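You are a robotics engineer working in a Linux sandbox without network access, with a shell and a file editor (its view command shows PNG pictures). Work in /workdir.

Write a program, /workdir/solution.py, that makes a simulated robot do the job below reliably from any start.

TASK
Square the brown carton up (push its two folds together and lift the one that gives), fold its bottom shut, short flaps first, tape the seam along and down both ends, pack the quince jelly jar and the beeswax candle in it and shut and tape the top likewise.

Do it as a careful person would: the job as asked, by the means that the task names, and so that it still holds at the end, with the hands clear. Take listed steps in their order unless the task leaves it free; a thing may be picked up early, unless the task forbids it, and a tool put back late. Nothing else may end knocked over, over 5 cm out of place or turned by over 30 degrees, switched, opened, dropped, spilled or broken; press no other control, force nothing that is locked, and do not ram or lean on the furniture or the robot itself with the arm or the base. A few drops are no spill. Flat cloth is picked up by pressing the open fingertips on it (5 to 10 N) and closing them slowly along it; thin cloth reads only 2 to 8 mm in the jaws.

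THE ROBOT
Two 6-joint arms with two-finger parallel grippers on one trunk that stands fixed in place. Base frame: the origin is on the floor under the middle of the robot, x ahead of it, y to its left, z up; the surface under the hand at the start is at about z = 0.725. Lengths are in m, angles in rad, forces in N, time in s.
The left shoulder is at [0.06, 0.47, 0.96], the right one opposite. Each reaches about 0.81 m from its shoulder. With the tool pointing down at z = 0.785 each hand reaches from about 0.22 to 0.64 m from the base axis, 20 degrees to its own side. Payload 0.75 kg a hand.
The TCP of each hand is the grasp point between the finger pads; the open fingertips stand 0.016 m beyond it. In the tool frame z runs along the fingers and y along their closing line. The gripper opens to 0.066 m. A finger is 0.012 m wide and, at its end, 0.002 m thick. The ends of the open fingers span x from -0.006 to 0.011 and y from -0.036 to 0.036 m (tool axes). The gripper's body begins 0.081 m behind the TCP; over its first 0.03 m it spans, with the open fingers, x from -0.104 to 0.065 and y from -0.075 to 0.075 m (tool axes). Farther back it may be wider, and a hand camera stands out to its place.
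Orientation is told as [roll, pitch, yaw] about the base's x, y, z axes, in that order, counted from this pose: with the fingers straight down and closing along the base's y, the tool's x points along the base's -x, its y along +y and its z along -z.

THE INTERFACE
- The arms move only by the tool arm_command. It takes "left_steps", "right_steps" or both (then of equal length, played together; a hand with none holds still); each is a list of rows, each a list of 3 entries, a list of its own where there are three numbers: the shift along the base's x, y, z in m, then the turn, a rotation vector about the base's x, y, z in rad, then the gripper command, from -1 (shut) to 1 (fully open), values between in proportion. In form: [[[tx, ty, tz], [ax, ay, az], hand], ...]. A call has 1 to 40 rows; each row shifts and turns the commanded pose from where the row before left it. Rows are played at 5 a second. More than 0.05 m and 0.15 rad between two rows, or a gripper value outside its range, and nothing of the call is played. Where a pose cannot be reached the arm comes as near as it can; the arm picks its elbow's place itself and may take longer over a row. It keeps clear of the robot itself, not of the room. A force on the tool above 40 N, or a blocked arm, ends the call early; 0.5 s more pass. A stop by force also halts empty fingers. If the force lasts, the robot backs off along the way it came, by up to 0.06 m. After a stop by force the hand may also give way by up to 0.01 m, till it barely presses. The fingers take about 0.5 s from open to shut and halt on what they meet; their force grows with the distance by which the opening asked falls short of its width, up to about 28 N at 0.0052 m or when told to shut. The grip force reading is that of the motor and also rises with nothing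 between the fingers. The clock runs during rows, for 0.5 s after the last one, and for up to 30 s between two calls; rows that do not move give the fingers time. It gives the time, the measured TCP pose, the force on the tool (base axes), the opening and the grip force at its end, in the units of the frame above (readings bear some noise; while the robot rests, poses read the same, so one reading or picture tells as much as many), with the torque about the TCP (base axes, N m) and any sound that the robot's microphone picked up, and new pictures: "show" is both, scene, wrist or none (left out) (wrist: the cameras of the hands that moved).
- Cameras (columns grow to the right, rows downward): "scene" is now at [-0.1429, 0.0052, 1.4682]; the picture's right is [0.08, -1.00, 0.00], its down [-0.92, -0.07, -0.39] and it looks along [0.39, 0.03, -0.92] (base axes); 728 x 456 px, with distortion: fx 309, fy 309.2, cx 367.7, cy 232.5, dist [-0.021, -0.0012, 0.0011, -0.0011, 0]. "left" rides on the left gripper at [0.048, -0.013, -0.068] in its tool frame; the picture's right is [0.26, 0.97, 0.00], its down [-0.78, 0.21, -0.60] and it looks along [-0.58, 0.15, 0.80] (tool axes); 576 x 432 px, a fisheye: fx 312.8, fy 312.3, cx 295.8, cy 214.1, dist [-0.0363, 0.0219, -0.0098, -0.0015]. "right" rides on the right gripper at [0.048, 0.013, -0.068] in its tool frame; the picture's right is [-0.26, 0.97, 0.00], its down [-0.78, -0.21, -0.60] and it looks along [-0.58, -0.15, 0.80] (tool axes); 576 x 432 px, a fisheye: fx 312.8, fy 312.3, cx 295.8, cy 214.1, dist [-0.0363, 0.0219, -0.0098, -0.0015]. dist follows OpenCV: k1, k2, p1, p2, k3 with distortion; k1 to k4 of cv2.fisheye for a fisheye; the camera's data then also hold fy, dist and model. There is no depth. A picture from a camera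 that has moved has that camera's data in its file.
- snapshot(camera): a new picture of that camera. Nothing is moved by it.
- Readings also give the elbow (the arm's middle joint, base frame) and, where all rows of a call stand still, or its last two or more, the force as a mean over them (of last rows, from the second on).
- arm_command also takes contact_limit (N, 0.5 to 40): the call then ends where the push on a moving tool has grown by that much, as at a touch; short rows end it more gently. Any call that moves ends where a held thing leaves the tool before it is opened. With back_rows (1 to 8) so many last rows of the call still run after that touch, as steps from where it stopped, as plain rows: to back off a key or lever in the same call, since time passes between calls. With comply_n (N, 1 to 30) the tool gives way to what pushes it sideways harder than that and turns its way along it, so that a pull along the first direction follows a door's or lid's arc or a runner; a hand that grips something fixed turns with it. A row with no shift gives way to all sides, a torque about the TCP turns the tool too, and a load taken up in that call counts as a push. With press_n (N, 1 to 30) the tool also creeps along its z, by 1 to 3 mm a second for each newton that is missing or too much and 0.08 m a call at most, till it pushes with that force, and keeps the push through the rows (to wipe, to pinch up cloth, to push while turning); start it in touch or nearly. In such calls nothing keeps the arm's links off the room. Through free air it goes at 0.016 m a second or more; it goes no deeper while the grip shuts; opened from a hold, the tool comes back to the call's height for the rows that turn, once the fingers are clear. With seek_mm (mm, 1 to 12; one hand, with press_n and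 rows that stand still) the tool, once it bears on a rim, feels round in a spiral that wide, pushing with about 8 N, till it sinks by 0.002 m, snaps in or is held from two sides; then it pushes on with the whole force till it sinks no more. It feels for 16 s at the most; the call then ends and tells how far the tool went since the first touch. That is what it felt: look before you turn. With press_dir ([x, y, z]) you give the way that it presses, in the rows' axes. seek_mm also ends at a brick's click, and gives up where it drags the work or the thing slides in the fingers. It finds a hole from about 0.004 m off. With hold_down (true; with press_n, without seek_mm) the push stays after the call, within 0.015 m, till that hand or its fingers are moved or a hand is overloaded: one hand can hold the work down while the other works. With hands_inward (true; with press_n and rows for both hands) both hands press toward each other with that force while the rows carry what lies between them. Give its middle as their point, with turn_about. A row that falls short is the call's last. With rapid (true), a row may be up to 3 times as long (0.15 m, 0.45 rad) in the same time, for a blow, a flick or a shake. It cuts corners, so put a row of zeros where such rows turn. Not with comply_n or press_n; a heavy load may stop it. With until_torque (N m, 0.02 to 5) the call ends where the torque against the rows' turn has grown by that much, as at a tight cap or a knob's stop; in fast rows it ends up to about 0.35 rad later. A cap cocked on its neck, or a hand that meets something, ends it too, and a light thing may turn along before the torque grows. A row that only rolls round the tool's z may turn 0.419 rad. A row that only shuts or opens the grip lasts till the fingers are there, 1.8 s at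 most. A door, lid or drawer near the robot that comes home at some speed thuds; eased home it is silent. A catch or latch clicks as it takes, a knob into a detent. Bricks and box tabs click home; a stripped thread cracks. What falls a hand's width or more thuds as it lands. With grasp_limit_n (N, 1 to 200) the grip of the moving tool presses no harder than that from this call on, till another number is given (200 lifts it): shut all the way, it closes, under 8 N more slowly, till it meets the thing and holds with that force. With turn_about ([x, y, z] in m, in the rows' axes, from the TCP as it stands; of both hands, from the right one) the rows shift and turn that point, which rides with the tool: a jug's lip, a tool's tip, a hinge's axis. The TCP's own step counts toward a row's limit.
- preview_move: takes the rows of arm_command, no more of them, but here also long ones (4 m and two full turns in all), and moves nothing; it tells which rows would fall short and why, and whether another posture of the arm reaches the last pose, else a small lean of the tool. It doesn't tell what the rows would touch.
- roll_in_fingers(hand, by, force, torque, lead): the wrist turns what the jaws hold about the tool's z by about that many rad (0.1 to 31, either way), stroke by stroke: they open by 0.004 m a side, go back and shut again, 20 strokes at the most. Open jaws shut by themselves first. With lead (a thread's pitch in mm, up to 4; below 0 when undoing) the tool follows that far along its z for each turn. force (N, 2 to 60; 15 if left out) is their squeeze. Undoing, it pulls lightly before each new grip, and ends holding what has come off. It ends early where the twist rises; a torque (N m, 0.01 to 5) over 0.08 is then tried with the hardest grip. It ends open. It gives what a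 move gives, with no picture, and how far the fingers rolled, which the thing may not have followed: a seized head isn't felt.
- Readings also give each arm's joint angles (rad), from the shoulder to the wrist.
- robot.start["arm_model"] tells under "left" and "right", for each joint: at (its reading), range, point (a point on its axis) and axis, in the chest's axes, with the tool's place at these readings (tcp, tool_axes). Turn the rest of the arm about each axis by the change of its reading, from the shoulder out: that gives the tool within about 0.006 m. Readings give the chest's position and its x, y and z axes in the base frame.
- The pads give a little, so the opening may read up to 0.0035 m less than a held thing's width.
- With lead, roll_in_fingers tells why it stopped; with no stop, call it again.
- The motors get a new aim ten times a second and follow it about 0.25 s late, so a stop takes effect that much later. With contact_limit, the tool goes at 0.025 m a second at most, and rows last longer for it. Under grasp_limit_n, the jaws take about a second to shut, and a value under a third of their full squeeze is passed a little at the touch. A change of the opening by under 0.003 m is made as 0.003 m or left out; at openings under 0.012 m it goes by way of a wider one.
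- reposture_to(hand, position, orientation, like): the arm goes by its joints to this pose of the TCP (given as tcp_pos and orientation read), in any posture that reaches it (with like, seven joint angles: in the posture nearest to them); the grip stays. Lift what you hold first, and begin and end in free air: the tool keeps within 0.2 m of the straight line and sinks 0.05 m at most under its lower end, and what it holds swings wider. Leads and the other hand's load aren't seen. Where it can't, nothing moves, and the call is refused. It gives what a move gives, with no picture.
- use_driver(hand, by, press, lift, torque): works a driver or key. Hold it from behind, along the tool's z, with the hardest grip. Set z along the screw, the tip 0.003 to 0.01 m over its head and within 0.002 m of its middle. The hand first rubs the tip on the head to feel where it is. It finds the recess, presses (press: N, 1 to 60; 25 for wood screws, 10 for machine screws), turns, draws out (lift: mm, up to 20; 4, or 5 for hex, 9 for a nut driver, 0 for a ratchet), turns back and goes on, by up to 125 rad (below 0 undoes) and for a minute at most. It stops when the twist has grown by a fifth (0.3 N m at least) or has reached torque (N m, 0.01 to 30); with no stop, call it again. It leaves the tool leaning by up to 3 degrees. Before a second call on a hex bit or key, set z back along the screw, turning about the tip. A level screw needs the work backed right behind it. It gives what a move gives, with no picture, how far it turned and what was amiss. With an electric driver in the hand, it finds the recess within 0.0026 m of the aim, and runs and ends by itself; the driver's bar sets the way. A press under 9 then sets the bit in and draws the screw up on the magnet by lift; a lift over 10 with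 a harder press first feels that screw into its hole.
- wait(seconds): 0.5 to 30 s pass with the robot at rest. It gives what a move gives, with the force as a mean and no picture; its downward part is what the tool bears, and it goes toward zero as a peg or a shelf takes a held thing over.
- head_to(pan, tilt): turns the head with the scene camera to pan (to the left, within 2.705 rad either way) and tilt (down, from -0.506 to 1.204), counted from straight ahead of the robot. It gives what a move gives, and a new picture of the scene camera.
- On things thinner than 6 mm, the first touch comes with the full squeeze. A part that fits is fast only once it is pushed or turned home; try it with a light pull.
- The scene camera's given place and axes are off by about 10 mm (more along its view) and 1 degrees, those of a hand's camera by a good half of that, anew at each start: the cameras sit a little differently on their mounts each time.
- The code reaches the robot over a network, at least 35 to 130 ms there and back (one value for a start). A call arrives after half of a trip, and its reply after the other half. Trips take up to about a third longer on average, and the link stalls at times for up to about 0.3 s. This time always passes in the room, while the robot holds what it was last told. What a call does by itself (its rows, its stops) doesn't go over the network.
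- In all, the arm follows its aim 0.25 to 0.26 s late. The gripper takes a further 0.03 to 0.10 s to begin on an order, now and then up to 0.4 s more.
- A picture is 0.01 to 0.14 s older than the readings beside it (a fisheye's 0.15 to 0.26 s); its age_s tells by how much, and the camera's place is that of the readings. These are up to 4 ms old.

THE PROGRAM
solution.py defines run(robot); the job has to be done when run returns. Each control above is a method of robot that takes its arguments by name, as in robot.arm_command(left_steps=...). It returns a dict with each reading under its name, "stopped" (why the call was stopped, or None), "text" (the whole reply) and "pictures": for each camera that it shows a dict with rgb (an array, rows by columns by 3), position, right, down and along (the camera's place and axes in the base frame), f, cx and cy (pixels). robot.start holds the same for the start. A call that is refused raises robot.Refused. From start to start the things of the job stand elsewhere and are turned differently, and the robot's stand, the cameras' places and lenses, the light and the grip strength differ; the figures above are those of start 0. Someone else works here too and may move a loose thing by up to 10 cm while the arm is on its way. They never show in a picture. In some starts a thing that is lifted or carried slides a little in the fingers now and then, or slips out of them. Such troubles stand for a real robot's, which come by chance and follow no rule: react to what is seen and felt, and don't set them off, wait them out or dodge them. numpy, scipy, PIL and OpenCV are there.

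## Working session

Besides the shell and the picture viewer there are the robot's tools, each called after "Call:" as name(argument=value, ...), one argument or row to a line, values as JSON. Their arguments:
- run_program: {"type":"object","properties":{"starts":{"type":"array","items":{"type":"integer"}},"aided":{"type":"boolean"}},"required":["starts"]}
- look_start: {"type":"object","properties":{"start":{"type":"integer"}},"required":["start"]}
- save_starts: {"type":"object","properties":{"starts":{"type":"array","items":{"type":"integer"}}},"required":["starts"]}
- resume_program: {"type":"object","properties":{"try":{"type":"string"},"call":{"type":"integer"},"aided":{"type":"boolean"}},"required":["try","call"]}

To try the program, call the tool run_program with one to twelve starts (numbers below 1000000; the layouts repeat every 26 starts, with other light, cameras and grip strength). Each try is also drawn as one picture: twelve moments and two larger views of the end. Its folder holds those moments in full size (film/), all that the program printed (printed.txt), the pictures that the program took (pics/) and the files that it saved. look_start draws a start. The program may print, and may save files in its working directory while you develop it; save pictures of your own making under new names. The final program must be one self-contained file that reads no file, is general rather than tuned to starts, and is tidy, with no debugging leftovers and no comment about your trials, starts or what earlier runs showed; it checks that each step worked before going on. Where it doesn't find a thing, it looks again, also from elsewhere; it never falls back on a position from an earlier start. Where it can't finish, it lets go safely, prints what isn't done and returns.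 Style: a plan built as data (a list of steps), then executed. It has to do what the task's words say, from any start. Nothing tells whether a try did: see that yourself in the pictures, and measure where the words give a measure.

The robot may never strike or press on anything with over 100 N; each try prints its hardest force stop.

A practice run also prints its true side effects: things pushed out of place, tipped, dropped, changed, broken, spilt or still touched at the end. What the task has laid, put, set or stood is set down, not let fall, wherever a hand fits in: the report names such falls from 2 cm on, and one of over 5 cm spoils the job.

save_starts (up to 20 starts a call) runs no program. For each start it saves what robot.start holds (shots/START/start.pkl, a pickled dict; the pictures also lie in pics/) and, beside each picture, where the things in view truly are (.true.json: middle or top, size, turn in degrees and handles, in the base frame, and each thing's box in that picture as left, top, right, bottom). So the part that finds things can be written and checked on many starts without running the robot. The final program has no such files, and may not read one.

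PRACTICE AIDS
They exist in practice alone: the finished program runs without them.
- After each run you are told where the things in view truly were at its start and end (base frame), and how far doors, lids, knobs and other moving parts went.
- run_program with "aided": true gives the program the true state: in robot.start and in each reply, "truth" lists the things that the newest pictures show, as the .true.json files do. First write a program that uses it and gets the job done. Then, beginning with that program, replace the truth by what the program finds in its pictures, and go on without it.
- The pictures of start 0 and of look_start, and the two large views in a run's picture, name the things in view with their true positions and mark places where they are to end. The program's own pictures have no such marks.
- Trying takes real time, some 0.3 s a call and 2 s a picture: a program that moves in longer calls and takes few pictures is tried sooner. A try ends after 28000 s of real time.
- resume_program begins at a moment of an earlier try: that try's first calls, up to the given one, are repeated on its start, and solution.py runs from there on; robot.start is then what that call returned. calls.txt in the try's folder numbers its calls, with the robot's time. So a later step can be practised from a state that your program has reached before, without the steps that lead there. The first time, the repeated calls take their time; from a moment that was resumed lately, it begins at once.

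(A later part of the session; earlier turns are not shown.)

```bash
cd /workdir/dev; cat job1.py; cat job2.py
```

```text
REST = {h: Way([.35, -SIDE[h] * .42, .98], R0) for h in HANDS}


def squaring_room(flat, low, tall):
    """The room round the flat carton, and the room for the hands at its folds."""
    rim = [(a, b) for a in np.linspace(-.168, .168, 17) for b in (-.117, .117)]
    rim += [(a, b) for a in (-.168, .168) for b in np.linspace(-.1, .1, 11)]
    hands = [(a, b) for a in (-.2, -.23, -.26, -.295) for b in (-.03, 0, .03)] + [(a, b) for a in (.2, .235) for b in (-.02, .02)]
    axes = np.array([flat.u, flat.t])[:, :2]
    return low.query(flat.c[:2] + np.array(rim) @ axes)[0].min(), tall.query(flat.c[:2] + np.array(hands) @ axes)[0].min()


def squaring_place(flat, low, tall):
    """Where the flat carton has room to be squared and then taken by its near flaps."""
    low, tall = cKDTree(low), cKDTree(tall)
    ranked = []
    for x in np.arange(.38, .475, .01):
        for y in np.arange(-.08, .045, .01):
            for yaw in rad(np.arange(-115, -64, 5)):
                place = flat.but(x=x, y=y, yaw=yaw)
                rim, hands = squaring_room(place, low, tall)
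                nearest = x - .045 * np.cos(yaw) - .1 * abs(np.cos(yaw))
                cost = 10 * max(0, .015 - rim) + 10 * max(0, .025 - hands) + max(0, .44 - nearest) + .05 * flat.off(place)
                ranked.append((cost, len(ranked), place))
    at_start = squaring_room(flat, low, tall)[0]

    def with_the_way(entry):
        rim = min(squaring_room(flat.toward(entry[2], k), low, tall)[0] for k in (.2, .4, .6, .8))
        return entry[0] + 5 * max(0, min(.012, at_start) - rim)
    return min(sorted(ranked)[:60], key=with_the_way)[2]


TAPING = dict(x=.41, y=-.05, yaw=rad(-33))


def carried(held, carton, place, lift):
    """The poses of hands that hold the standing carton, once it is at another place."""
    A = Rz(place.yaw - carton.yaw)
    return {h: Way(place.c + A @ (way.p - carton.c) + lift * Z, A @ way.R) for h, way in held.items()}


FLIPPED = Rz(np.pi) @ R0
GUN_GRIP, GUN_NOSE, GUN_MASS = np.array([-.2, .034, -.007]), np.array([.01, .034, -.029]), np.array([-.125, .045, 0])
GUN_WEIGHT, SWIVEL, ROLLER, CELL = 4.4, 38, .012, LONG / 12


def gun_in_hand(swivel):
    """The gun's roller and axes in the tool's frame, when it has swivelled so many degrees between the pads."""
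    axes = (Ry(-rad(swivel)) @ FLIPPED).T
    return -axes @ GUN_GRIP, axes


def gun_raised(roller, yaw, angle, turn=0., lift=0.):
    """The gun's roller and axes, once it is tipped up over its nose from where it lies."""
    axes = Rz(yaw + rad(turn)) @ Ry(rad(angle))
    return roller + Rz(yaw) @ GUN_NOSE - axes @ GUN_NOSE + lift * (Z - .7 * X), axes


def gun_rolling(way, lean):
    """The gun's axes as it rolls along a level way, its handle leaning ahead."""
    down, across = -np.cos(rad(lean)) * Z - np.sin(rad(lean)) * way, np.cross(Z, way)
    return np.column_stack([down, np.cross(across, down), across])


def holding(roller, axes, in_hand, force=(0, 0, 0), grip=None):
    R = axes @ in_hand[1].T
    arm = R @ in_hand[0]
    return Way(roller - arm, R, force, grip, np.cross(arm, force))


def leaning(lean, toward, closing):
    """A tool that points down, and by lean toward a level direction."""
    return frame(np.sin(lean) * toward - np.cos(lean) * Z, closing)


def in_turn(stages):
    """From a list of poses for both hands to a list of poses for each."""
    return {h: [stage[h] for stage in stages] for h in stages[0]}


def rolled(hand, point, R):
    """Of the two rolls of a tool, the one that keeps its wrist from the limits."""
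    def strain(R):
        way = eased(hand, tip_at(point, R))
        return abs(ik(hand, way.p, way.R)[0][5] - .5)
    return min((R, R @ Rz(np.pi)), key=strain)


class Job:
    def __init__(self, robot):
        self.arms = Dbg(robot)
        self.eyes = Eyes(self.arms)
        self.carton = None

    def rest(self, hands=HANDS):
        arms = self.arms
        arms.move({h: eased(h, arms.goal[h].moved(max(0, .97 - arms.goal[h].p[2]) * Z)) for h in hands})
        arms.travel({h: REST[h] for h in hands})

    def look(self, **changes):
        self.carton = self.eyes.carton(self.carton and self.carton.but(**changes))
        return self.carton

    def hover(self, poses):
        """Brings the hands to poses(carton), and follows if the carton has been moved meanwhile."""
        for _ in range(4):
            before = self.carton
            self.arms.travel(poses(before))
            if self.look().off(before) < .012:
                return self.carton
        raise Trouble('the carton does not stay in one place')

    def begin(self):
        self.rest()
        self.eyes.begin()
        self.look()

    def drag_flat(self, place):
        arms = self.arms

        def on(flat, h, z, force=(0, 0, 0)):
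            return tip_at(np.r_[(flat.c + SIDE[h] * .1 * flat.u)[:2], z], frame(-Z, -flat.u), force, -1)
        flat = self.hover(lambda flat: {h: on(flat, h, TABLE + .1) for h in HANDS})
        arms.place({h: on(flat, h, TABLE + .028) for h in HANDS}, .003)
        level = {h: arms.touch(h, .035)[2] for h in HANDS}
        pull = {h: 2.5 * unit(on(place, h, 0).p - on(flat, h, 0).p + 1e-6) for h in HANDS}
        arms.move({h: [on(flat, h, level[h], -6 * Z)] + [on(flat.toward(place, k), h, level[h], pull[h] - 6 * Z) for k in np.linspace(.05, 1, 6)]
                   + [on(place, h, level[h], -4 * Z), on(place, h, level[h] + .01), on(place, h, TABLE + .1)] for h in HANDS}, step=.012, turn=.06)
        self.look(x=place.x, y=place.y, yaw=place.yaw)

    def push_folds(self, lifts):
        """Pushes the two folds together and lifts the right one. lifts: the fingertips' heights over the table."""
        arms = self.arms

        def poke(flat, h, point, force=(0, 0, 0), roll=0.):
            """The left hand pushes with its shut fingers, the right one with the outer of its open ones."""
            if h == 'left':
                R = leaning(rad(33 + 10 * roll), flat.u, -flat.u) @ Rz(roll * np.pi / 2)
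                return tip_at(point + roll * (.006 * Z - .006 * flat.u), R, force, -1)
            R = leaning(rad(18), -flat.u, -flat.u)
            return tip_at(point + .033 * R[:, 1], R, force, 1)

        def beside(flat, h, out, z):
            return np.r_[(flat.fold(h) + SIDE[h] * out * flat.u)[:2], z]

        def tips():
            return {h: arms.at(h).tip - (h == 'right') * .033 * arms.at(h).R[:, 1] for h in HANDS}

        def span():
            return np.linalg.norm(tips()['right'] - tips()['left'])
        flat = self.hover(lambda flat: {h: poke(flat, h, beside(flat, h, .012, TABLE + .11)) for h in HANDS})
        u, begun = flat.u, flat.angle
        arms.place({h: poke(flat, h, beside(flat, h, .016, TABLE + .02)) for h in HANDS}, .003, step=.02)
        level = {h: arms.touch(h, .04)[2] - poke(flat, h, 0 * Z).tip[2] + lifts[h] for h in HANDS}
        level['right'] += max(0, WIDE * np.sin(begun) - .016)
        print(level)  #D
        arms.place({h: poke(flat, h, beside(flat, h, .014, level[h])) for h in HANDS}, .001, step=.005)
        arms.show('ready')  #D
        for force in (0, 5):
            arms.move({h: poke(flat, h, beside(flat, h, 0, level[h]), -SIDE[h] * force * u) for h in HANDS}, step=.004)
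        arms.show('pressed')
        start, first_span = tips(), span()
        print('span', first_span)  #D

        def raised(angle, force, roll=0.):
            angle = max(rad(angle), begun)
            lift = WIDE * ((np.cos(angle) - np.cos(begun)) * u + (np.sin(angle) - np.sin(begun)) * Z)
            along = unit(LONG * u + WIDE * (np.cos(angle) * u + np.sin(angle) * Z))
            return {'left': poke(flat, 'left', np.r_[start['left'][:2], level['left']], force * (along @ u) * u, roll),
                    'right': poke(flat, 'right', np.r_[start['right'][:2], level['right']] + lift, -force * along)}

        def gives():
            if begun > rad(20) or self.eyes.mock:
                return True
            for angle, force in ((7, 18), (14, 16), (25, 8), (35, 6)):
                if abs(span() - LONG - WIDE) > .022:
                    return False
                arms.move(raised(angle, force), step=.008)
                arms.show(str(angle)); arms.snap(); print(first_span - span())  #D
            return first_span - span() > .007
        gave = gives()
        if gave:
            arms.move(in_turn([raised(48, 5), raised(60, 5), raised(62, 5, .5), raised(64, 5, 1)]), step=.008)
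            arms.show('rolled'); arms.snap()  #D
            arms.move(in_turn([raised(a, 6, 1) for a in (76, 88, 100)]), step=.008)
            arms.show('up'); arms.snap()  #D
            arms.move(in_turn([raised(a, 5, 1) for a in (108, 115)]), step=.008)
            arms.show('up'); arms.snap()  #D
            arms.wait(6)
            arms.move(in_turn([raised(100, 3, 1), raised(85, 2, 1), raised(70, 0, 1)]), step=.008)
        else:
            arms.move({h: arms.at(h).moved(SIDE[h] * .005 * u) for h in HANDS}, step=.008)
        arms.move({h: [arms.goal[h].moved(SIDE[h] * .015 * u), arms.goal[h].moved(SIDE[h] * .02 * u + .1 * Z)] for h in HANDS}, step=.015)
        self.look(angle=rad(66) if gave else begun)

    def square(self):
        for left, right in ((.0035, .0085), (.002, .0085), (.0035, .0105), (.005, .007), (.002, .0065), (.005, .0105)):
            for _ in range(3 * (self.carton.angle < rad(20))):
                place = squaring_place(self.carton, *self.eyes.clutter())
                if self.carton.off(place) < .014:
                    break
                self.drag_flat(place)
            self.push_folds({'left': left, 'right': right})
            if self.carton.angle > rad(52):
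                return
        raise Trouble('the carton would not open')

    def nudge(self, place):
        """Pushes the lying carton by the near edge of its upper flap."""
        arms = self.arms

        def behind(tube, h, gap, up=0.):
            edge = tube.c + WIDE / 2 * tube.d + (WALL / 2 + FLAP + .01 + gap) * tube.t + SIDE[h] * .085 * tube.u
            return tip_at(edge + (up - .015) * Z, frame(-Z, -tube.u), grip=-1)
        tube = self.hover(lambda tube: {h: behind(tube, h, .015, .06) for h in HANDS})
        arms.place({h: behind(tube, h, .015) for h in HANDS}, .004)
        arms.move({h: [behind(tube.toward(place, k), h, 0) for k in np.linspace(0, 1, 5)] + [behind(place, h, .015), behind(place, h, .015, .06)]
                   for h in HANDS}, step=.01, turn=.06)
        self.look(x=place.x, y=place.y, yaw=place.yaw)

    def stand(self, stance, place=(.33, 0.)):
        """Takes the lying carton by its near short flaps and stands it on its far end."""
        arms = self.arms
        for _ in range(3):
            tube = self.carton
            if tube.x - .1 * abs(np.cos(tube.yaw)) > .425:
                break
            self.nudge(tube.but(x=max(.445, tube.x + .02), yaw=-np.pi / 2))

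        def pinch(tube, h, back, grip=None, c=None, turn=0.):
            R = leaning(rad(50), -tube.t, -tube.u)
            p = SIDE[h] * (LONG + CARD) / 2 * tube.u + .097 * tube.t - .014 * tube.d - back * R[:, 2]
            A = rot(-turn * tube.u)
            return Way((tube.c if c is None else c) + A @ p, A @ R, grip=grip)
        self.rest()
        tube = self.hover(lambda tube: {h: pinch(tube, h, .05, 1).moved(.09 * Z, grip=1) for h in HANDS})
        arms.place({h: pinch(tube, h, .046).moved(.032 * Z) for h in HANDS}, .003)
        arms.place({h: pinch(tube, h, 0) for h in HANDS}, .003, step=.015)
        arms.set_grip({h: -1 for h in HANDS}, 6)
        arms.show('pinch'); arms.snap()  #D
        if not all(.001 < arms.opening(h) < .008 for h in HANDS) and not self.eyes.mock:
            raise Trouble('the flaps were missed')
        goal = Carton(stance, *place, -np.pi / 2)
        square = tube.but(angle=np.pi / 2)

        def carried(k, z):
            return {h: pinch(square.toward(square.but(yaw=goal.yaw), k), h, 0, None, np.r_[(tube.c + k * (goal.c - tube.c))[:2], z], k * np.pi / 2)
                    for h in HANDS}
        high = TABLE + .15
        arms.move(in_turn([carried(0, square.c[2] + .03)] + [carried(k, min(high, square.c[2] + .04 + .2 * k)) for k in np.linspace(.1, 1, 10)]), step=.012, turn=.06)
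        arms.settle(HANDS, .003)
        arms.show('turned'); arms.snap()  #D
        arms.move(carried(1, goal.c[2] - .025), step=.005, contact_limit=7)
        arms.show('down'); arms.snap()  #D
        arms.set_grip({h: .3 for h in HANDS})
        arms.move({h: eased(h, arms.goal[h].moved(.06 * Z - .02 * arms.goal[h].R[:, 2])) for h in HANDS}, step=.015)
        self.carton = goal
        self.look()
```

```bash
cd /workdir/dev; cat job3.py; cat job4.py; cat r1.py; cat dbg.py logwrap.py res.py p.sh
```

```text
    def fold_short(self):
        """Creases the two short flaps against their walls and, holding them so, turns the carton for taping."""
        arms = self.arms

        def arc(box, h, angle, force=0., radius=.045):
            out, angle = SIDE[h] * box.u, rad(angle)
            R = rolled(h, box.top + LONG / 2 * out + .04 * Z, leaning(rad(8), -out, box.u))
            inward = -np.cos(angle) * out - np.sin(angle) * Z
            on_flap = box.top - .004 * Z + (LONG / 2 - radius * np.sin(angle)) * out + radius * np.cos(angle) * Z
            return tip_at(on_flap - .004 * inward - .012 * R[:, 0] + .034 * np.sign(R[:, 1] @ out) * R[:, 1], R, force * inward, 1)
        box = self.hover(lambda box: {h: arc(box, h, -20, radius=.1) for h in HANDS})
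        arms.place({h: arc(box, h, -25) for h in HANDS}, .003)
        arms.move({h: [arc(box, h, a, 4 * (a > 0)) for a in np.linspace(-10, 125, 10)] + [arc(box, h, 125)] for h in HANDS}, step=.008)
        arms.show('in'); arms.snap()  #D
        for grip in (0, -.5, -1):
            arms.set_grip({h: grip for h in HANDS}, 5, grasp_limit_n=15)
        arms.show('creased'); arms.snap()  #D
        place, held = box.but(angle=np.pi / 2, **TAPING), {h: arms.at(h) for h in HANDS}
        if not all(.003 < arms.opening(h) < .02 for h in HANDS) and not self.eyes.mock:
            place = box
        arms.move(in_turn([carried(held, box, box.toward(place, k), .01) for k in np.linspace(0, 1, 7)] + [carried(held, box, place, -.002)]), step=.012, turn=.06)
        arms.show('carried'); arms.snap()  #D
        arms.set_grip({h: .4 for h in HANDS}, 3, grasp_limit_n=200)
        arms.move({h: [arms.goal[h].moved(.02 * Z, grip=.7), eased(h, arms.goal[h].moved(.11 * Z))] for h in HANDS}, step=.015)
        self.carton = place.but(flaps=rad([100, 100, 0, 0]))
        self.rest()
        self.look()

    def fold_long(self):
        """Creases one long flap after the other, the second hand backing the carton."""
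        arms = self.arms

        def arc(box, h, angle, force=0., radius=.05, push=0.):
            out, angle = -SIDE[h] * box.d, rad(angle)
            R = rolled(h, box.top + WIDE / 2 * out + .04 * Z, leaning(rad(44), -out, box.d))
            inward = -np.cos(angle) * out - np.sin(angle) * Z
            on_flap = box.top + (WIDE / 2 - radius * np.sin(angle)) * out + radius * np.cos(angle) * Z
            return eased(h, tip_at(on_flap - .004 * inward, R, force * inward - push * out, -1))
        box = self.hover(lambda box: {h: arc(box, h, -25, radius=.1) for h in HANDS})
        sweep = ((0, 1), (10, 7), (20, 7), (35, 7), (50, 7), (70, 7), (90, 7))
        beside = arc(box, 'left', 0, radius=.015).moved(.018 * box.d)
        arms.place({'right': arc(box, 'right', -20), 'left': beside}, .003)
        arms.move(in_turn([{'right': arc(box, 'right', a, f), 'left': arc(box, 'left', 0, f * np.cos(rad(a)), .015)} for a, f in sweep]), step=.006)
        arms.show('one'); arms.snap()  #D
        arms.move({'right': [arc(box, 'right', 90, 13)] * 2, 'left': [beside, arc(box, 'left', -20)]}, step=.01)
        arms.settle(['left'], .003)
        arms.move(in_turn([{'left': arc(box, 'left', a, f), 'right': arc(box, 'right', 90, 13, push=.6 * f * np.cos(rad(a)))}
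                           for a, f in sweep + ((90, 12),)]), step=.006)
        arms.show('two'); arms.snap()  #D
        arms.wait(3)
        arms.move({h: [arc(box, h, 90, 5), arc(box, h, 50), eased(h, arc(box, h, 40).moved(.05 * Z - SIDE[h] * .05 * box.d))] for h in HANDS}, step=.015)
        self.rest()
        self.look(flaps=rad([100, 100, 55, 55]))

    def hold_shut(self):
        """The left hand presses both long flaps down, astride the seam near its end."""
        arms = self.arms

        def astride(box, z, force=0., grip=1):
            return {'left': tip_at(box.top - .06 * box.u + z * Z, leaning(rad(25), box.u, -box.d), -force * Z, grip)}
        box = self.hover(lambda box: astride(box, .1))
        arms.place(astride(box, .05))
        arms.move(in_turn([astride(box, *stage) for stage in ((.024, 0, 1), (.022, 8, .9), (.016, 15, .7), (.008, 18, .5), (0, 18, .3))]), step=.006)
        arms.move(astride(box, arms.at('left').tip[2] - box.top[2], 20, .1), step=.006)
        arms.show('hold', 'left')  #D
        self.look(flaps=rad([100, 100, 90, 90]))

    def gun_stages(self, home):
        stages = (45, -4, 0), (52, -10, 0), (60, -20, 0), (67, -33, 0), (74, -50, .02), (82, -70, .04), (90, -90, .06)
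        return [holding(*gun_raised(*home, *stage), self.in_hand).moved(force=(GUN_WEIGHT if stage[2] else 2) * Z) for stage in stages]

    def sight_gun(self):
        """Sees how the gun truly lies to the hand as it is read."""
        at = self.arms.at('right')
        roller, axes = self.eyes.held_gun(at.p + at.R @ self.in_hand[0], at.R @ self.in_hand[1])
        self.in_hand = at.R.T @ (roller - at.p), at.R.T @ axes
        self.arms.load['right'] = GUN_WEIGHT, self.in_hand[0] + self.in_hand[1] @ GUN_MASS

    def take_gun(self):
        """Lifts the gun's handle in a loose grip, so that it swivels, and then stands the gun up."""
        arms = self.arms

        def turned(gun, about):
            """The gun turned about a point of its own, till the wrist can reach the way that it lies."""
            handle = gun[0] + Rz(gun[1]) @ GUN_GRIP - SH['right']
            yaw = min(gun[1], np.arctan2(handle[1], handle[0]) - rad(12))
            return gun[0] + (Rz(gun[1]) - Rz(yaw)) @ about, yaw
        seen = self.eyes.gun()
        for _ in range(4):
            grasp = holding(*gun_raised(*turned(seen, GUN_GRIP), 0), gun_in_hand(0))
            arms.travel({'right': grasp.moved(.2 * Z, grip=1)})
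            before, seen = seen, self.eyes.gun()
            if np.linalg.norm(seen[0] - before[0]) < .012 and abs(seen[1] - before[1]) < .1:
                break
        home = turned(before, GUN_NOSE)
        arms.place({'right': grasp.moved(.055 * Z)}, .003)
        arms.place({'right': grasp}, step=.015)
        arms.set_grip({'right': -1}, 8, grasp_limit_n=12)
        arms.show('grip', 'right')  #D
        arms.move({'right': [holding(*gun_raised(*home, a), gun_in_hand(a)).moved(force=2 * Z) for a in np.linspace(5, SWIVEL, 8)]}, step=.015)
        arms.set_grip({'right': -1}, 5, grasp_limit_n=200)
        self.gun_home, self.in_hand = turned(before, GUN_MASS), gun_in_hand(SWIVEL)
        arms.move({'right': self.gun_stages(home)}, step=.015)
        arms.goal['right'] = arms.goal['right'].moved()
        self.sight_gun()
        arms.world(gun=self.in_hand)  #D

    def return_gun(self):
        arms, home = self.arms, self.gun_home
        stages = self.gun_stages(home)[::-1]
        arms.place({'right': stages[0].moved()}, .003, step=.02)
        self.sight_gun()
        stages = self.gun_stages(home)[::-1]
        arms.goal['right'], arms.load['right'] = arms.goal['right'].moved(force=GUN_WEIGHT * Z), None
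        arms.move({'right': stages}, step=.012)
        arms.show('nose down', 'right'); arms.snap()  #D
        arms.set_grip({'right': -1}, 4, grasp_limit_n=12)
        arms.move({'right': [holding(*gun_raised(*home, a), gun_in_hand(a)).moved(force=2 * (a > 0) * Z) for a in np.linspace(SWIVEL - 3, 0, 8)]}, step=.012)
        arms.show('down', 'right'); arms.snap()  #D
        arms.set_grip({'right': 1}, 4, grasp_limit_n=200)
        arms.world(gun=None)  #D
        self.in_hand = None
        arms.shift('right', .15 * Z, step=.02)
        self.rest(['right'])

    def tape(self):
        """Rolls one strip up the far end, along the seam and down the near end. Each piece that is laid is heard."""
        arms, box = self.arms, self.carton
        ahead = -box.u
        across, end = np.cross(Z, ahead), (LONG / 2 + CARD + ROLLER) * ahead
        top = box.top + (CARD / 2 + ROLLER) * Z
        drift = np.zeros(3)
        arms.world(box=(box.top - .085 * Z, np.column_stack([box.u, box.d, Z]), np.array([.1035, .068, .085])))  #D

        def gun_at(point, lean, force=(0, 0, 0)):
            return holding(point + drift, gun_rolling(ahead, lean), self.in_hand, force)

        def roller():
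            return arms.at('right').p + arms.at('right').R @ self.in_hand[0] - drift

        def told(tag):  #D
            f = lambda v: '%4.0f %3.0f %4.0f' % (v @ ahead * 1e3, v @ across * 1e3, v[2] * 1e3); F = arms.force('right')  #D
            print(tag, f(roller() - box.top), 'F %.0f %.0f' % (F @ ahead, F[2]), 'op', arms.opening('right'), arms.sounds[-1:], arms.sounds.count('rip'))  #D

        def aim(point, lean):
            arms.place({'right': gun_at(point, lean)}, step=.012, turn=.06)
            self.sight_gun()
            drift[:] -= across * (drift @ across)
            arms.place({'right': gun_at(point, lean)}, step=.012, turn=.06)

        def roll(start, along, into, lean, cells, lead, force):
            """Lays so many pieces from start on; where one is missed, it lifts, goes back and tries to the sides."""
            laid, last = 0, -lead
            for aside in (0, 0, .009, -.009, .017, -.017):
                line, reached, patience = start + aside * across, last, 3 if laid else 3 + int(2 * lead / CELL)
                arms.place({'right': gun_at(line + reached * along - .012 * into, lean)}, step=.008)
                heard = arms.sounds.count('rip')
                arms.move({'right': gun_at(line + reached * along, lean, force * into)}, step=.004)
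                for _ in range(3):
                    gap = (roller() - line) @ into
                    gap *= not self.eyes.mock  #D
                    told('press')  #D
                    drift[:] += .8 * gap * into
                    arms.move({'right': gun_at(line + reached * along, lean, force * into)}, step=.004)
                    if abs(gap) < .003:
                        break
                while True:
                    if self.eyes.mock and reached >= laid * CELL: arms.sounds.append('rip')  #D
                    told('roll')  #D
                    if arms.sounds.count('rip') > heard:
                        laid, heard, last, patience = laid + arms.sounds.count('rip') - heard, arms.sounds.count('rip'), reached, 3
                        drift[:] += aside * across
                        line, aside = start, 0
                    if laid >= cells or not patience:
                        break
                    reached, patience = reached + CELL / 2, patience - 1
                    arms.move({'right': gun_at(line + reached * along, lean, force * into)}, step=.0045)
                arms.move({'right': [gun_at(line + reached * along, lean), gun_at(line + reached * along - .012 * into, lean)]}, step=.006)
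                told('lifted')  #D
                if laid >= cells:
                    drift[:] += ((roller() - start) @ along - (cells - .75) * CELL) * along
                    return
                self.sight_gun() if 0 else self.eyes.held_gun(roller() + drift, gun_rolling(ahead, lean))  #D
            raise Trouble('the tape would not stick')

        arms.move({'right': gun_at(top - 1.3 * end + .1 * across, -10)}, step=.02)
        aim(top - 1.25 * end + .005 * Z, -10)
        roll(box.top - end - 3 * CELL * Z, Z, ahead, -10, 3, .012, 7)
        arms.move({'right': gun_at(top - end - .01 * ahead + .014 * Z, -10)}, step=.008)
        aim(top - .094 * ahead + .012 * Z, -5)
        roll(top - 6 * CELL * ahead, ahead, -Z, -5, 3, -.006, 7)
        hand = arms.at('left')
        arms.move({'left': [hand, hand.moved(.02 * Z), hand.moved(.05 * Z + .06 * ahead - .14 * across)]}, step=.008)
        R = rolled('left', box.top - .04 * across, leaning(rad(45), across, across))
        arms.travel({'left': Way([.34, .24, 1.], R, grip=-1)})
        aim(top - 3 * CELL * ahead + .012 * Z, 10)
        roll(top - 3 * CELL * ahead, ahead, -Z, 10, 6, .004, 7)
        aim(top + 3 * CELL * ahead + .014 * Z, 52)
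        roll(top + 3 * CELL * ahead, ahead, -Z, 52, 3, .004, 7)

        def beside(z, force=0., out=0.):
            return eased('left', tip_at(box.top - .02 * ahead - (.035 + out) * across + z * Z, R, -force * Z, -1))
        arms.move({'left': beside(.04, out=.05)})
        arms.move({'left': [beside(.015), beside(.004), beside(.002, 18)]}, step=.006)
        arms.show('held', 'left'); arms.snap()  #D
        arms.move({'right': gun_at(top + end + .013 * ahead + .008 * Z, 52)}, step=.008)
        roll(box.top + end, -Z, -ahead, 52, 3, -.006, 7)
        arms.snap()  #D
        for point, lean in ((box.top + end + .02 * ahead - .045 * Z, 40), (box.top + end + .05 * ahead - .04 * Z, 30), (top + end + .055 * ahead + .02 * Z, 22)):
            arms.move({'right': gun_at(point, lean)}, step=.008, turn=.06)
            told('cut')  #D
        arms.move({'right': gun_at(top + .14 * ahead + .13 * across + .02 * Z, 10)}, step=.015)
        told('off')  #D
        arms.move({'left': [beside(.004), beside(.03), beside(.07, out=.05)]}, step=.008)
        self.rest(['left'])
        self.carton = box.but(taped=True)
def run(robot):
    j = Job(robot); j.carton = Carton('inverted', .41, -.05, rad(-33)); j.eyes.began = 1; j.look()
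    j.take_gun(); j.tape(); j.return_gun(); j.look()
import pickle, copy
STATES = {}
def _pack(v):
    if isinstance(v, Way): return ('__way', v.p.copy(), v.R.copy(), v.wrench.copy(), v.grip)
    if isinstance(v, dict): return {k: _pack(x) for k, x in v.items()}
    return copy.deepcopy(v)
def _unpack(v):
    if isinstance(v, tuple) and len(v) == 5 and isinstance(v[0], str) and v[0] == '__way': return Way(v[1], v[2], v[3][:3], v[4], v[3][3:])
    if isinstance(v, dict): return {k: _unpack(x) for k, x in v.items()}
    return v
np.set_printoptions(precision=3, suppress=True, linewidth=200)
class Dbg(Arms):
    quiet = False
    def __init__(s, robot):
        s.T = {}; s.now = {}; s.sounds = []; super().__init__(robot); s.note(robot.start)
        if 'RESUME' in globals(): s.__dict__.update(_unpack(pickle.loads(RESUME)))
        if getattr(robot._r, 'mock', 0) is True: robot._r.pose = {h: (s.order[h].p, s.order[h].R) for h in HANDS}
    def note(s, r):
        if r.get('truth'):
            s.now = {t['name'].replace('brown carton ', ''): t for t in r['truth']}; s.T.update(s.now)
        for l in r.get('text', '').split('\n'):
            if 'out of reach' in l or 'sound' in l.lower() or 'heard' in l.lower(): print('   !!!' if 'reach' in l else '   ))', l[:200])
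        if r.get('stopped'): print('   STOP', r['stopped'][:110])
        if hasattr(s, 'lead'): STATES[round(r.get('clock', s.last['clock']), 1)] = _pack({k: v for k, v in s.__dict__.items() if k not in ('robot', 'last', 'now')})
        return super().note(r)
    def world(s, **kw):
        if s.last.get('mock') or getattr(s.robot._r, 'mock', 0) is True: s.robot._r.world(**kw)
    def show(s, tag, *hs):
        for h in hs or HANDS:
            a, g = s.at(h), s.goal[h]
            print(tag, h[0], 't', s.last['clock'], 'p', a.p, 'e', np.round((a.p - g.p) * 1000), np.round(np.degrees(rvec(a.R @ g.R.T))), 'F', s.last[h + '_ft_force'], 'op', s.opening(h))
    def snap(s, c='scene', say=True):
        r = s.note(s.robot.snapshot(camera=c))
        if say and r.get('truth'): s.state()
        return r['pictures'][c]
    def state(s):
        T = s.now; g = lambda n: ('%.0f' % (T[n]['now'] + 0.01)) if n in T else '?'
        w = [T[n]['now'] for n in ('left wall', 'right wall') if n in T] + [180 - T[n]['now'] for n in ('back wall',) if n in T]
        o = ['wall', '%.0f' % w[0] if w else '?']
        for e in ('bottom', 'top'): o += [e[0] + '[' + ' '.join(g(f'{k} {e} flap') for k in ('left', 'right', 'front', 'back')) + ']']
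        for n, t in T.items():
            if n == 'brown carton' or ('tape gun' in n and getattr(s, 'gun', 0)): o.append(f"{n[-3:]} {t['centre']} y{t['yaw']} t{t['tilt']}")
            elif 'tape' in n and 'gun' not in n: o.append(str(t))
        print('   TRUE', *o)
def cpose(b):
    T = b.now; exs = []; eys = []
    for n, s in (('front bottom flap', -1), ('back bottom flap', 1), ('front top flap', 1), ('back top flap', -1)):
        if n in T: exs.append(s * np.array(T[n]['axis']))
    for n in ('left wall', 'back wall', 'right wall'):
        if n in T: eys.append(-np.array(T[n]['axis']))
    ex = unit(np.mean(exs, 0)); ey = np.mean(eys, 0); ey = unit(ey - ex * (ey @ ex)); ez = np.cross(ex, ey)
    w = [T[n]['now'] for n in ('left wall', 'right wall') if n in T] + [180 - T[n]['now'] for n in ('back wall',) if n in T]
    th = rad(w[0]); c = np.array(T['brown carton']['centre']) + .0018 * ez + .0645 * (np.cos(th) * ex + np.sin(th) * ez)
    return c, np.column_stack([ex, ey, ez]), th
def stand(b):
    if getattr(b, 'expect', None) and b.last.get('mock'): return b.expect
    b.snap(); c, C, th = cpose(b); ex = unit(C[:, 0] * [1, 1, 0])
    if ex[1] > 0: ex = -ex
    return c + .0507 * Z, ex, np.cross(Z, ex)


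import pickle as _pk
_run = run
class _Log:
    def __init__(s, r):
        s._r = r; s.start = r.start; s.Refused = r.Refused; s.log = [('start', {}, s._strip(r.start))]
    def _strip(s, r):
        r = dict(r); r['pictures'] = {c: {k: (v if k != 'rgb' else int(np.asarray(v, np.int64).sum())) for k, v in p.items()} for c, p in (r.get('pictures') or {}).items()}; return r
    def __getattr__(s, n):
        def f(**kw):
            r = getattr(s._r, n)(**kw); s.log.append((n, kw, s._strip(r))); return r
        return f
def run(robot):
    L = _Log(robot)
    try: _run(L)
    finally:
        if not getattr(robot, 'mock', False) is True: _pk.dump(L.log, open('log.pkl', 'wb')); _pk.dump(STATES, open('states.pkl', 'wb'))
"""python3 res.py RUN CALL -> ord.py with the arms' state at that call"""
import sys, pickle
t = [float(l.split()[1]) for l in open(sys.argv[1] + '/calls.txt') if l.split()[0] == sys.argv[2]][0]
S = pickle.load(open(sys.argv[1] + '/states.pkl', 'rb')); k = min(S, key=lambda x: abs(x - t))
print(t, k); open('/workdir/dev/ord.py', 'w').write('RESUME = %r\n' % pickle.dumps(S[k]))
#!/bin/bash
# p.sh RUN [pattern] : printed output, shortened
f=$(ls -d /workdir/runs/$1* | head -1); grep -v "STOP" $f/printed.txt | sed 's/  */ /g; s/np.float64//g' | cut -c1-${W:-150} | grep -E "${2:-.}"
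```

```bash
cd /workdir/dev; cat mock.py cam.py mont.py geo.py; ls ../runs/063_start0 ../runs/063_start0/*; ./p.sh 063 | tail -80; nproc
```

```text
"""Kinematic dry run: python3 mock.py RUNDIR CALL  |  python3 mock.py shots/N"""
import sys, pickle, runpy, copy, json, os
sys.path.insert(0, '/workdir/dev')
from geo import *
GP = gun_pts()
class Mock:
    mock = True
    class Refused(Exception): pass
    def __init__(s, src, call=None):
        s.truth = {}
        if call is None:
            st = pickle.load(open(src + '/start.pkl', 'rb'))
            for c in ('scene', 'left', 'right'):
                for t in json.load(open(f'{src}/pics/000_{c}.true.json'))['things']: s.truth[t['name']] = t
        else:
            log = pickle.load(open(src + '/log.pkl', 'rb')); st = {}
            for n, kw, r in log[:call + 1 if call >= 0 else None]:
                st.update(r)
                for t in r.get('truth') or []: s.truth[t['name']] = t
        s.st = st; st['truth'] = list(s.truth.values()); s.start = copy.deepcopy(st); s.n = 0
        if call is not None and 'RESUME' in open('/workdir/solution.py').read()[:40000]: s.fix = True
        s.pose = {h: (np.array(st[h + '_tcp_pos']), rpy2R(st[h + '_orientation'])) for h in SH}
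    def reply(s): s.n += 1; s.st['stopped'] = None; s.st['text'] = ''; s.st['mock'] = True; s.st['pictures'] = {'scene': None, 'left': None, 'right': None}; r = copy.deepcopy(s.st); r['pictures'] = {c: {} for c in r['pictures']}; return r
    W = {}
    def world(s, **kw): s.W.update(kw)
    def clash(s, worst):
        P = {h: arm_pts(h, joints(s.st, h), s.st[h + '_opening']) for h in SH}; d = {}
        far = {h: P[h][np.linalg.norm(P[h] - s.pose[h][0], axis=1) > .045] for h in SH}
        d['hands'] = dpts(P['left'], P['right'])
        for h in SH:
            d[h + '-board'] = dboard(P[h]); d[h + '-table'] = far[h][:, 2].min() - .725
            for n, b in s.W.items():
                if n != 'gun' and b is not None: d[h + '-' + n] = dbox(far[h], *b)
        if s.W.get('gun') is not None:
            p, R = s.pose['right']; o, G = s.W['gun']; g = p + (o + GP @ G.T) @ R.T
            d['gun-left'] = dpts(g, P['left']); d['gun-board'] = dboard(g); body = GP[:, 0] < -.03
            d['gun-table'] = g[:, 2].min() - .725
            for n, b in s.W.items():
                if n != 'gun' and b is not None: d['gun-' + n] = dbox(g[body], *b)
        for k, v in d.items(): worst[k] = min(worst.get(k, 9), v)
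    def arm_command(s, **kw):
        hs = [h for h in SH if kw.get(h + '_steps')]; bad = {}; worst = {}
        n = len(kw[hs[0] + '_steps']); assert n <= 40
        touch = 'contact_limit' in kw
        if touch: n = max(1, int(n * .55))
        for i in range(n):
            for h in hs:
                t, a, g = kw[h + '_steps'][i]; p, R = s.pose[h]; q = joints(s.st, h)
                assert np.linalg.norm(t) <= .05 and np.linalg.norm(a) <= .15 and -1 <= g <= 1, (t, a, g)
                p = p + t; R = rot(a) @ R; qs = ik(h, p, R)
                if not qs: bad[h] = ('reach', p)
                else:
                    q1 = min(qs, key=lambda x: np.abs(x - q).sum())
                    if margin(q1) < 0 or np.abs(q1 - q).max() > .6: bad[h] = ('limit/jump', np.degrees(q).round(), np.degrees(q1).round())
                    q = q1; worst[h + '-limit'] = min(worst.get(h + '-limit', 9), margin(q) / 5); worst[h + '-q5'] = min(worst.get(h + '-q5', 9), abs(q[4]) / 10)
                s.pose[h] = p, R; s.st[h + '_tcp_pos'] = np.round(p, 4).tolist(); s.st[h + '_orientation'] = R2rpy(R).tolist(); s.st[h + '_joint angles'] = np.insert(q, 2, 0).tolist()
                s.st[h + '_opening'] = round((g + 1) * .033, 4)
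            s.clash(worst)
        if bad: print('!!!!!!', bad)
        near = {k: round(float(v), 3) for k, v in worst.items() if v < float(os.environ.get('NEAR', .015)) and (k.split('-')[0] not in SH or k.split('-')[0] in hs)}
        if near:
            import traceback
            st = [f for f in traceback.extract_stack() if 'solution' in f.filename and f.name not in ('move', 'f', 'place', 'travel', 'settle', 'shift')]
            print('   ## near', f'{st[-1].name}:{st[-1].lineno}', near)
        s.st['clock'] = round(s.st['clock'] + .5 + .2 * n, 1)
        r = s.reply()
        if touch: r['stopped'] = 'touch'
        return r
    def reposture_to(s, hand, position, orientation, like):
        s.pose[hand] = np.array(position), rpy2R(orientation); s.st[hand + '_tcp_pos'] = position; s.st[hand + '_orientation'] = orientation; s.st[hand + '_joint angles'] = like
        if margin(np.delete(like, 2)) < 0: print('!!!!! post', hand, np.degrees(like).round())
        return s.reply()
    def __getattr__(s, n): return lambda **kw: s.reply()
if __name__ == '__main__':
    runpy.run_path('/workdir/solution.py')['run'](Mock(sys.argv[1], int(sys.argv[2]) if len(sys.argv) > 2 else None))
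import numpy as np, cv2, json
from kin import *
from PIL import Image
class Cam:
    def __init__(s, d, rgb=None):
        s.rgb = d.get('rgb') if rgb is None else rgb
        s.p = np.array(d['position'], float)
        R = np.column_stack([d['right'], d['down'], d['along']]); u, _, v = np.linalg.svd(R); s.R = u @ v
        s.f = np.array([d['f'], d['fy']]); s.c = np.array([d['cx'], d['cy']]); s.k = np.array(d['dist'], float); s.fish = d['model'] == 'fisheye'
    def moved(s, dp, dr):
        import copy; c = copy.copy(s); c.p = s.p + dp; c.R = rot(dr) @ s.R; return c
    def project(s, P):
        q = (np.asarray(P, float) - s.p) @ s.R; k = s.k
        if s.fish:
            r = np.hypot(q[..., 0], q[..., 1]) + 1e-12; t = np.arctan2(r, q[..., 2]); t2 = t * t
            xy = q[..., :2] * (t * (1 + t2 * (k[0] + t2 * (k[1] + t2 * (k[2] + t2 * k[3])))) / r)[..., None]
        else:
            x, y = q[..., 0] / q[..., 2], q[..., 1] / q[..., 2]; r2 = x * x + y * y; g = 1 + r2 * (k[0] + r2 * (k[1] + r2 * k[4]))
            xy = np.stack([x * g + 2 * k[2] * x * y + k[3] * (r2 + 2 * x * x), y * g + k[2] * (r2 + 2 * y * y) + 2 * k[3] * x * y], -1)
        return xy * s.f + s.c
    def rays(s, uv):
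        uv = np.asarray(uv, float); K = np.array([[s.f[0], 0, s.c[0]], [0, s.f[1], s.c[1]], [0, 0, 1]])
        xy = (cv2.fisheye.undistortPoints(uv.reshape(-1, 1, 2), K, s.k) if s.fish else cv2.undistortPoints(uv.reshape(-1, 1, 2), K, s.k)).reshape(uv.shape)
        d = np.concatenate([xy, np.ones(xy.shape[:-1] + (1,))], -1) @ s.R.T
        return d / np.linalg.norm(d, axis=-1, keepdims=True)
    def on_plane(s, uv, z):
        d = s.rays(uv); return s.p + d * ((z - s.p[2]) / d[..., 2])[..., None]
def load(png):
    return Cam(json.load(open(png[:-4] + '.json')), np.array(Image.open(png).convert('RGB')))
def draw(cam, segs, scale=2, img=None, col=(0, 0, 255)):
    if img is None: img = cv2.resize(cam.rgb, None, fx=scale, fy=scale, interpolation=cv2.INTER_CUBIC)
    for a, b in segs:
        P = np.linspace(a, b, 12)
        if (((P - cam.p) @ cam.R)[:, 2] < 0.005).any(): continue
        uv = (cam.project(P) + .5) * scale - .5
        cv2.polylines(img, [np.round(uv * 8).astype(np.int32)], False, col, 1, cv2.LINE_AA, 3)
    return img
import sys
from PIL import Image, ImageDraw
def mont(files, cols=3, scale=1.0, out='/workdir/v/a.png', crop=None, rot=False):
    ims=[Image.open(f).convert('RGB') for f in files]
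    if rot: ims=[i.rotate(180) if 'scene' not in f else i for i,f in zip(ims,files)]
    if crop: ims=[i.crop(crop) for i in ims]
    ims=[i.resize((int(i.width*scale),int(i.height*scale)),Image.LANCZOS) for i in ims]
    w=max(i.width for i in ims); h=max(i.height for i in ims)
    W=Image.new('RGB',(w*min(cols,len(ims)),h*((len(ims)+cols-1)//cols)))
    for k,(i,f) in enumerate(zip(ims,files)):
        ImageDraw.Draw(i).text((3,3),f.split('/')[-1],fill=(0,255,255))
        W.paste(i,((k%cols)*w,(k//cols)*h))
    W.save(out)
if __name__=='__main__':
    import argparse
    a=argparse.ArgumentParser(); a.add_argument('files',nargs='+'); a.add_argument('-c',type=int,default=3); a.add_argument('-s',type=float,default=1); a.add_argument('-o',default='/workdir/v/a.png'); a.add_argument('-k'); a.add_argument('-r',action='store_true')
    a=a.parse_args(); mont(a.files,a.c,a.s,a.o,tuple(map(int,a.k.split(','))) if a.k else None,a.r)
"""Point models of hands, arms and the gun, for designing poses."""
from kin import *
def boxpts(lo, hi, n=(3, 3, 3)):
    return np.array(np.meshgrid(*[np.linspace(a, b, k) for a, b, k in zip(lo, hi, n)])).reshape(3, -1).T
def hand_pts(op=0.):
    P = []
    for d in np.linspace(0, .09, 10):
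        for s in (-1, 1):
            for x in (-.006 - d * .2, .006 + d * .2):
                P += [[x, s * op / 2, .016 - d], [x, s * min(op / 2 + .002 + d * .5, .075), .016 - d]]
    P = [np.array(P), boxpts([-.033, -.075, -.104], [.025, .075, -.079], (3, 9, 2)), boxpts([.035, -.025, -.094], [.065, .03, -.07], (2, 3, 2)),
         boxpts([-.125, -.045, -.149], [-.045, .045, -.104], (5, 5, 3))]
    a = np.linspace(0, 2 * np.pi, 10, endpoint=False)
    P += [np.c_[.036 * np.cos(a), .036 * np.sin(a), z + 0 * a] for z in np.linspace(-.11, -.23, 7)]
    return np.vstack(P)
def arm_pts(h, q, op=0.):
    p, F, pts, _ = fk(h, q, True); el, wr = pts[2], pts[4]
    d = unit(wr - el); u = unit(np.cross(d, Z + .01)); v = np.cross(d, u); a = np.linspace(0, 2 * np.pi, 8, endpoint=False)
    fore = np.vstack([el + (wr - el) * k + .036 * (np.outer(np.cos(a), u) + np.outer(np.sin(a), v)) for k in np.linspace(0, 1, 12)])
    return np.vstack([p + hand_pts(op) @ F.T, fore])
def gun_pts():
    a = np.linspace(0, 2 * np.pi, 20, endpoint=False); P = []
    for z in (-.029, 0, .025):
        P += [np.c_[.012 * np.cos(a[::2]), .012 * np.sin(a[::2]), z + 0 * a[::2]], np.c_[-.11 + .055 * np.cos(a), .058 + .055 * np.sin(a), z + 0 * a], [[-.014, .026, z]]]
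    P += [boxpts([-.295, .023, -.015], [-.174, .045, .015], (8, 2, 2)), [[-.174 * k, -.008 + .03 * k, -.029] for k in np.linspace(0, 1, 10)]]
    return np.vstack(P)
def dbox(P, c, A, half):
    d = np.abs((P - c) @ A) - half
    return (np.linalg.norm(np.maximum(d, 0), axis=1) + np.minimum(d.max(1), 0)).min()
def dboard(P): return dbox(P, np.array([-.1, 0, .733]), np.eye(3), np.array([.3, .7, .1]))
def dpts(P, Q):
    from scipy.spatial import cKDTree
    return cKDTree(P).query(Q)[0].min()
../runs/063_start0/calls.txt
../runs/063_start0/film.png
../runs/063_start0/log.pkl
../runs/063_start0/printed.txt
../runs/063_start0/solution.py
../runs/063_start0/states.pkl

../runs/063_start0:
calls.txt
film
film.png
log.pkl
pics
printed.txt
solution.py
states.pkl

../runs/063_start0/film:
00_123s.png
01_153s.png
02_175s.png
03_197s.png
04_218s.png
05_231s.png
06_274s.png
07_301s.png
08_327s.png
09_371s.png
10_378s.png
11_397s.png

../runs/063_start0/pics:
143_scene.json
143_scene.png
144_scene.json
144_scene.png
145_scene.json
145_scene.png
147_scene.json
147_scene.png
157_scene.json
157_scene.png
162_scene.json
162_scene.png
185_scene.json
185_scene.png
204_scene.json
204_scene.png
230_scene.json
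230_scene.png
244_scene.json
244_scene.png
257_scene.json
257_scene.png
265_scene.json
265_scene.png
277_scene.json
277_scene.png
279_scene.json
279_scene.png
282_scene.json
282_scene.png
287_scene.json
287_scene.png
 )) heard: rip
roll -110 -3 -8 F -6 -6 op 0.0237 ['rip'] 3
lifted -129 -2 -1 F 2 -6 op 0.0218 ['rip'] 3
 gun seen True off [ 4. 6. -13.] [0.1 3.9 2. ]
press -98 7 3 F -2 -2 op 0.0218 ['rip'] 3
 )) heard: rip
press -98 3 8 F -3 3 op 0.0218 ['rip'] 4
press -98 2 12 F -2 5 op 0.0215 ['rip'] 4
roll -98 1 13 F -2 5 op 0.0215 ['rip'] 4
 )) heard: rip
roll -89 1 13 F -1 4 op 0.0215 ['rip'] 5
roll -81 2 13 F -2 4 op 0.0215 ['rip'] 5
 )) heard: rip
roll -72 2 13 F -3 4 op 0.0215 ['rip'] 6
lifted -69 2 27 F 2 -6 op 0.0215 ['rip'] 6
 gun seen True off [-3. -6. -2.] [ 0. 0.4 -1.4]
press -55 2 15 F -0 6 op 0.0215 ['rip'] 6
roll -54 4 14 F 0 -3 op 0.0215 ['rip'] 6
roll -52 5 14 F -1 4 op 0.0215 ['rip'] 6
 )) heard: rip
roll -44 4 14 F -1 4 op 0.0215 ['rip'] 7
roll -34 3 14 F -1 2 op 0.0215 ['rip'] 7
 )) heard: rip
roll -26 3 14 F -1 3 op 0.0215 ['rip'] 8
roll -19 3 14 F -1 4 op 0.0215 ['rip'] 8
 )) heard: rip
roll -13 3 14 F -1 3 op 0.0215 ['rip'] 9
roll -5 3 14 F -1 2 op 0.0215 ['rip'] 9
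 )) heard: rip
roll 8 4 15 F -0 -0 op 0.0215 ['rip'] 10
roll 12 1 14 F -1 3 op 0.0215 ['rip'] 10
 )) heard: rip
roll 22 1 14 F -1 2 op 0.0215 ['rip'] 11
roll 33 1 14 F -1 3 op 0.0215 ['rip'] 11
 )) heard: rip
roll 41 1 14 F -1 3 op 0.0215 ['rip'] 12
lifted 48 1 25 F 0 -5 op 0.0215 ['rip'] 12
 gun seen True off [-6. -2. -2.] [ 0. 1.1 -0.3]
 )) heard: rip
press 42 1 16 F 0 2 op 0.0218 ['rip'] 13
roll 44 3 14 F -2 -0 op 0.0218 ['rip'] 13
 )) heard: rip
roll 51 2 14 F -3 0 op 0.0218 ['rip'] 14
roll 60 2 14 F -3 -0 op 0.0218 ['rip'] 14
 )) heard: rip
roll 69 3 14 F -3 -0 op 0.0218 ['rip'] 15
lifted 69 2 27 F 1 -6 op 0.0215 ['rip'] 15
held l t 327.3 p [ 0.448 -0.02 0.911] e [ 1. -0. 6.] [ 1. 2. -1.] F [3.4, -0.2, 26.4] op 0.0
 TRUE wall 87 b[108 ? 91 90] t[0 0 3 -0] ton [0.366, -0.097, 0.841] y-36.0 t90
 )) heard: rip
press 94 -1 -1 F 8 -4 op 0.0222 ['rip'] 16
 )) heard: rip
press 105 -1 -3 F 8 -3 op 0.0229 ['rip'] 17
press 111 -1 -3 F 9 -4 op 0.0233 ['rip'] 17
roll 114 -0 -4 F 10 -3 op 0.0233 ['rip'] 17
roll 113 0 -10 F 8 -2 op 0.0233 ['rip'] 17
 )) heard: snap
roll 112 -0 -16 F 8 -3 op 0.0233 ['snap'] 17
roll 112 -1 -21 F 7 -2 op 0.0233 ['snap'] 17
 )) heard: rip
lifted 127 0 -22 F -3 -4 op 0.0229 ['rip'] 18
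 gun seen True off [ -5. -30. 10.] [ 0.8 -2.5 -8.1]
 )) heard: rip
press 112 -2 -7 F 10 -3 op 0.0237 ['rip'] 19
 )) heard: snap
press 114 -2 -7 F 9 -3 op 0.0237 ['snap'] 19
roll 115 -2 -7 F 10 -3 op 0.0237 ['snap'] 19
lifted 125 -1 -2 F -3 -4 op 0.0229 ['snap'] 19
 TRUE wall 87 b[106 ? 91 90] t[0 0 2 -0] ton [0.366, -0.097, 0.841] y-36.0 t90
cut 134 0 -45 F 3 -3 op 0.0229 ['snap'] 19
cut 166 -1 -40 F 1 -6 op 0.0229 ['snap'] 19
cut 171 -1 39 F -2 -7 op 0.0226 ['snap'] 19
off 141 128 43 F 2 -3 op 0.0226 ['snap'] 19
 gun seen True off [ 7. -21. 22.] [ 0.3 -5.9 -6.4]
nose down r t 378.2 p [ 0.384 -0.356 0.896] e [-2. -0. 7.] [ 0. 2. -0.] F [1.2, 0.2, 0.2] op 0.0222
 TRUE wall 87 b[105 ? 91 91] t[2 1 1 0] ton [0.377, 0.29, 0.855] y5.0 t92
down r t 383.7 p [ 0.323 -0.372 0.755] e [-4. -2. 8.] [-0. 2. -1.] F [0.7, -0.4, -0.9] op 0.0222
 TRUE wall 87 b[105 ? 91 91] t[2 1 1 0] ton [0.377, 0.29, 0.855] y5.0 t92
 TRUE wall 87 b[105 ? 91 91] t[2 1 1 0] ton [0.377, 0.29, 0.855] y5.0 t92
 carton inverted [0.374 0.356 0.853] yaw 5.1 angle 87.2 [105. 103. 91. 90.]
2
```

```bash
cd /workdir/dev; python3 mont.py ../runs/063_start0/film/08_327s.png ../runs/063_start0/film/09_371s.png ../runs/063_start0/film/10_378s.png ../runs/063_start0/film/11_397s.png -c 2; tail -32 ../runs/063_start0/calls.txt | cut -c1-200; python3 -c "
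from PIL import Image; print(Image.open('/workdir/v/a.png').size)"
```

```text
222 339.9 s arm_command
223 341.5 s arm_command
224 341.5 s snapshot
225 342.9 s arm_command
226 343.6 s arm_command
227 344.4 s arm_command
228 346.0 s arm_command
229 346.7 s arm_command
230 347.5 s arm_command
231 349.1 s arm_command
232 349.1 s snapshot
233 350.7 s arm_command
234 352.0 s arm_command
235 354.8 s arm_command
236 357.5 s arm_command
237 361.8 s arm_command
238 362.5 s arm_command
239 366.5 s arm_command
240 371.3 s arm_command
241 372.2 s arm_command
242 373.0 s arm_command
243 373.1 s snapshot
244 378.2 s arm_command
245 378.3 s snapshot
246 379.7 s arm_command
247 383.7 s arm_command
248 383.7 s snapshot
249 385.3 s arm_command
250 387.4 s arm_command
251 388.6 s arm_command
252 397.0 s arm_command
253 397.1 s snapshot
(1280, 800)
```

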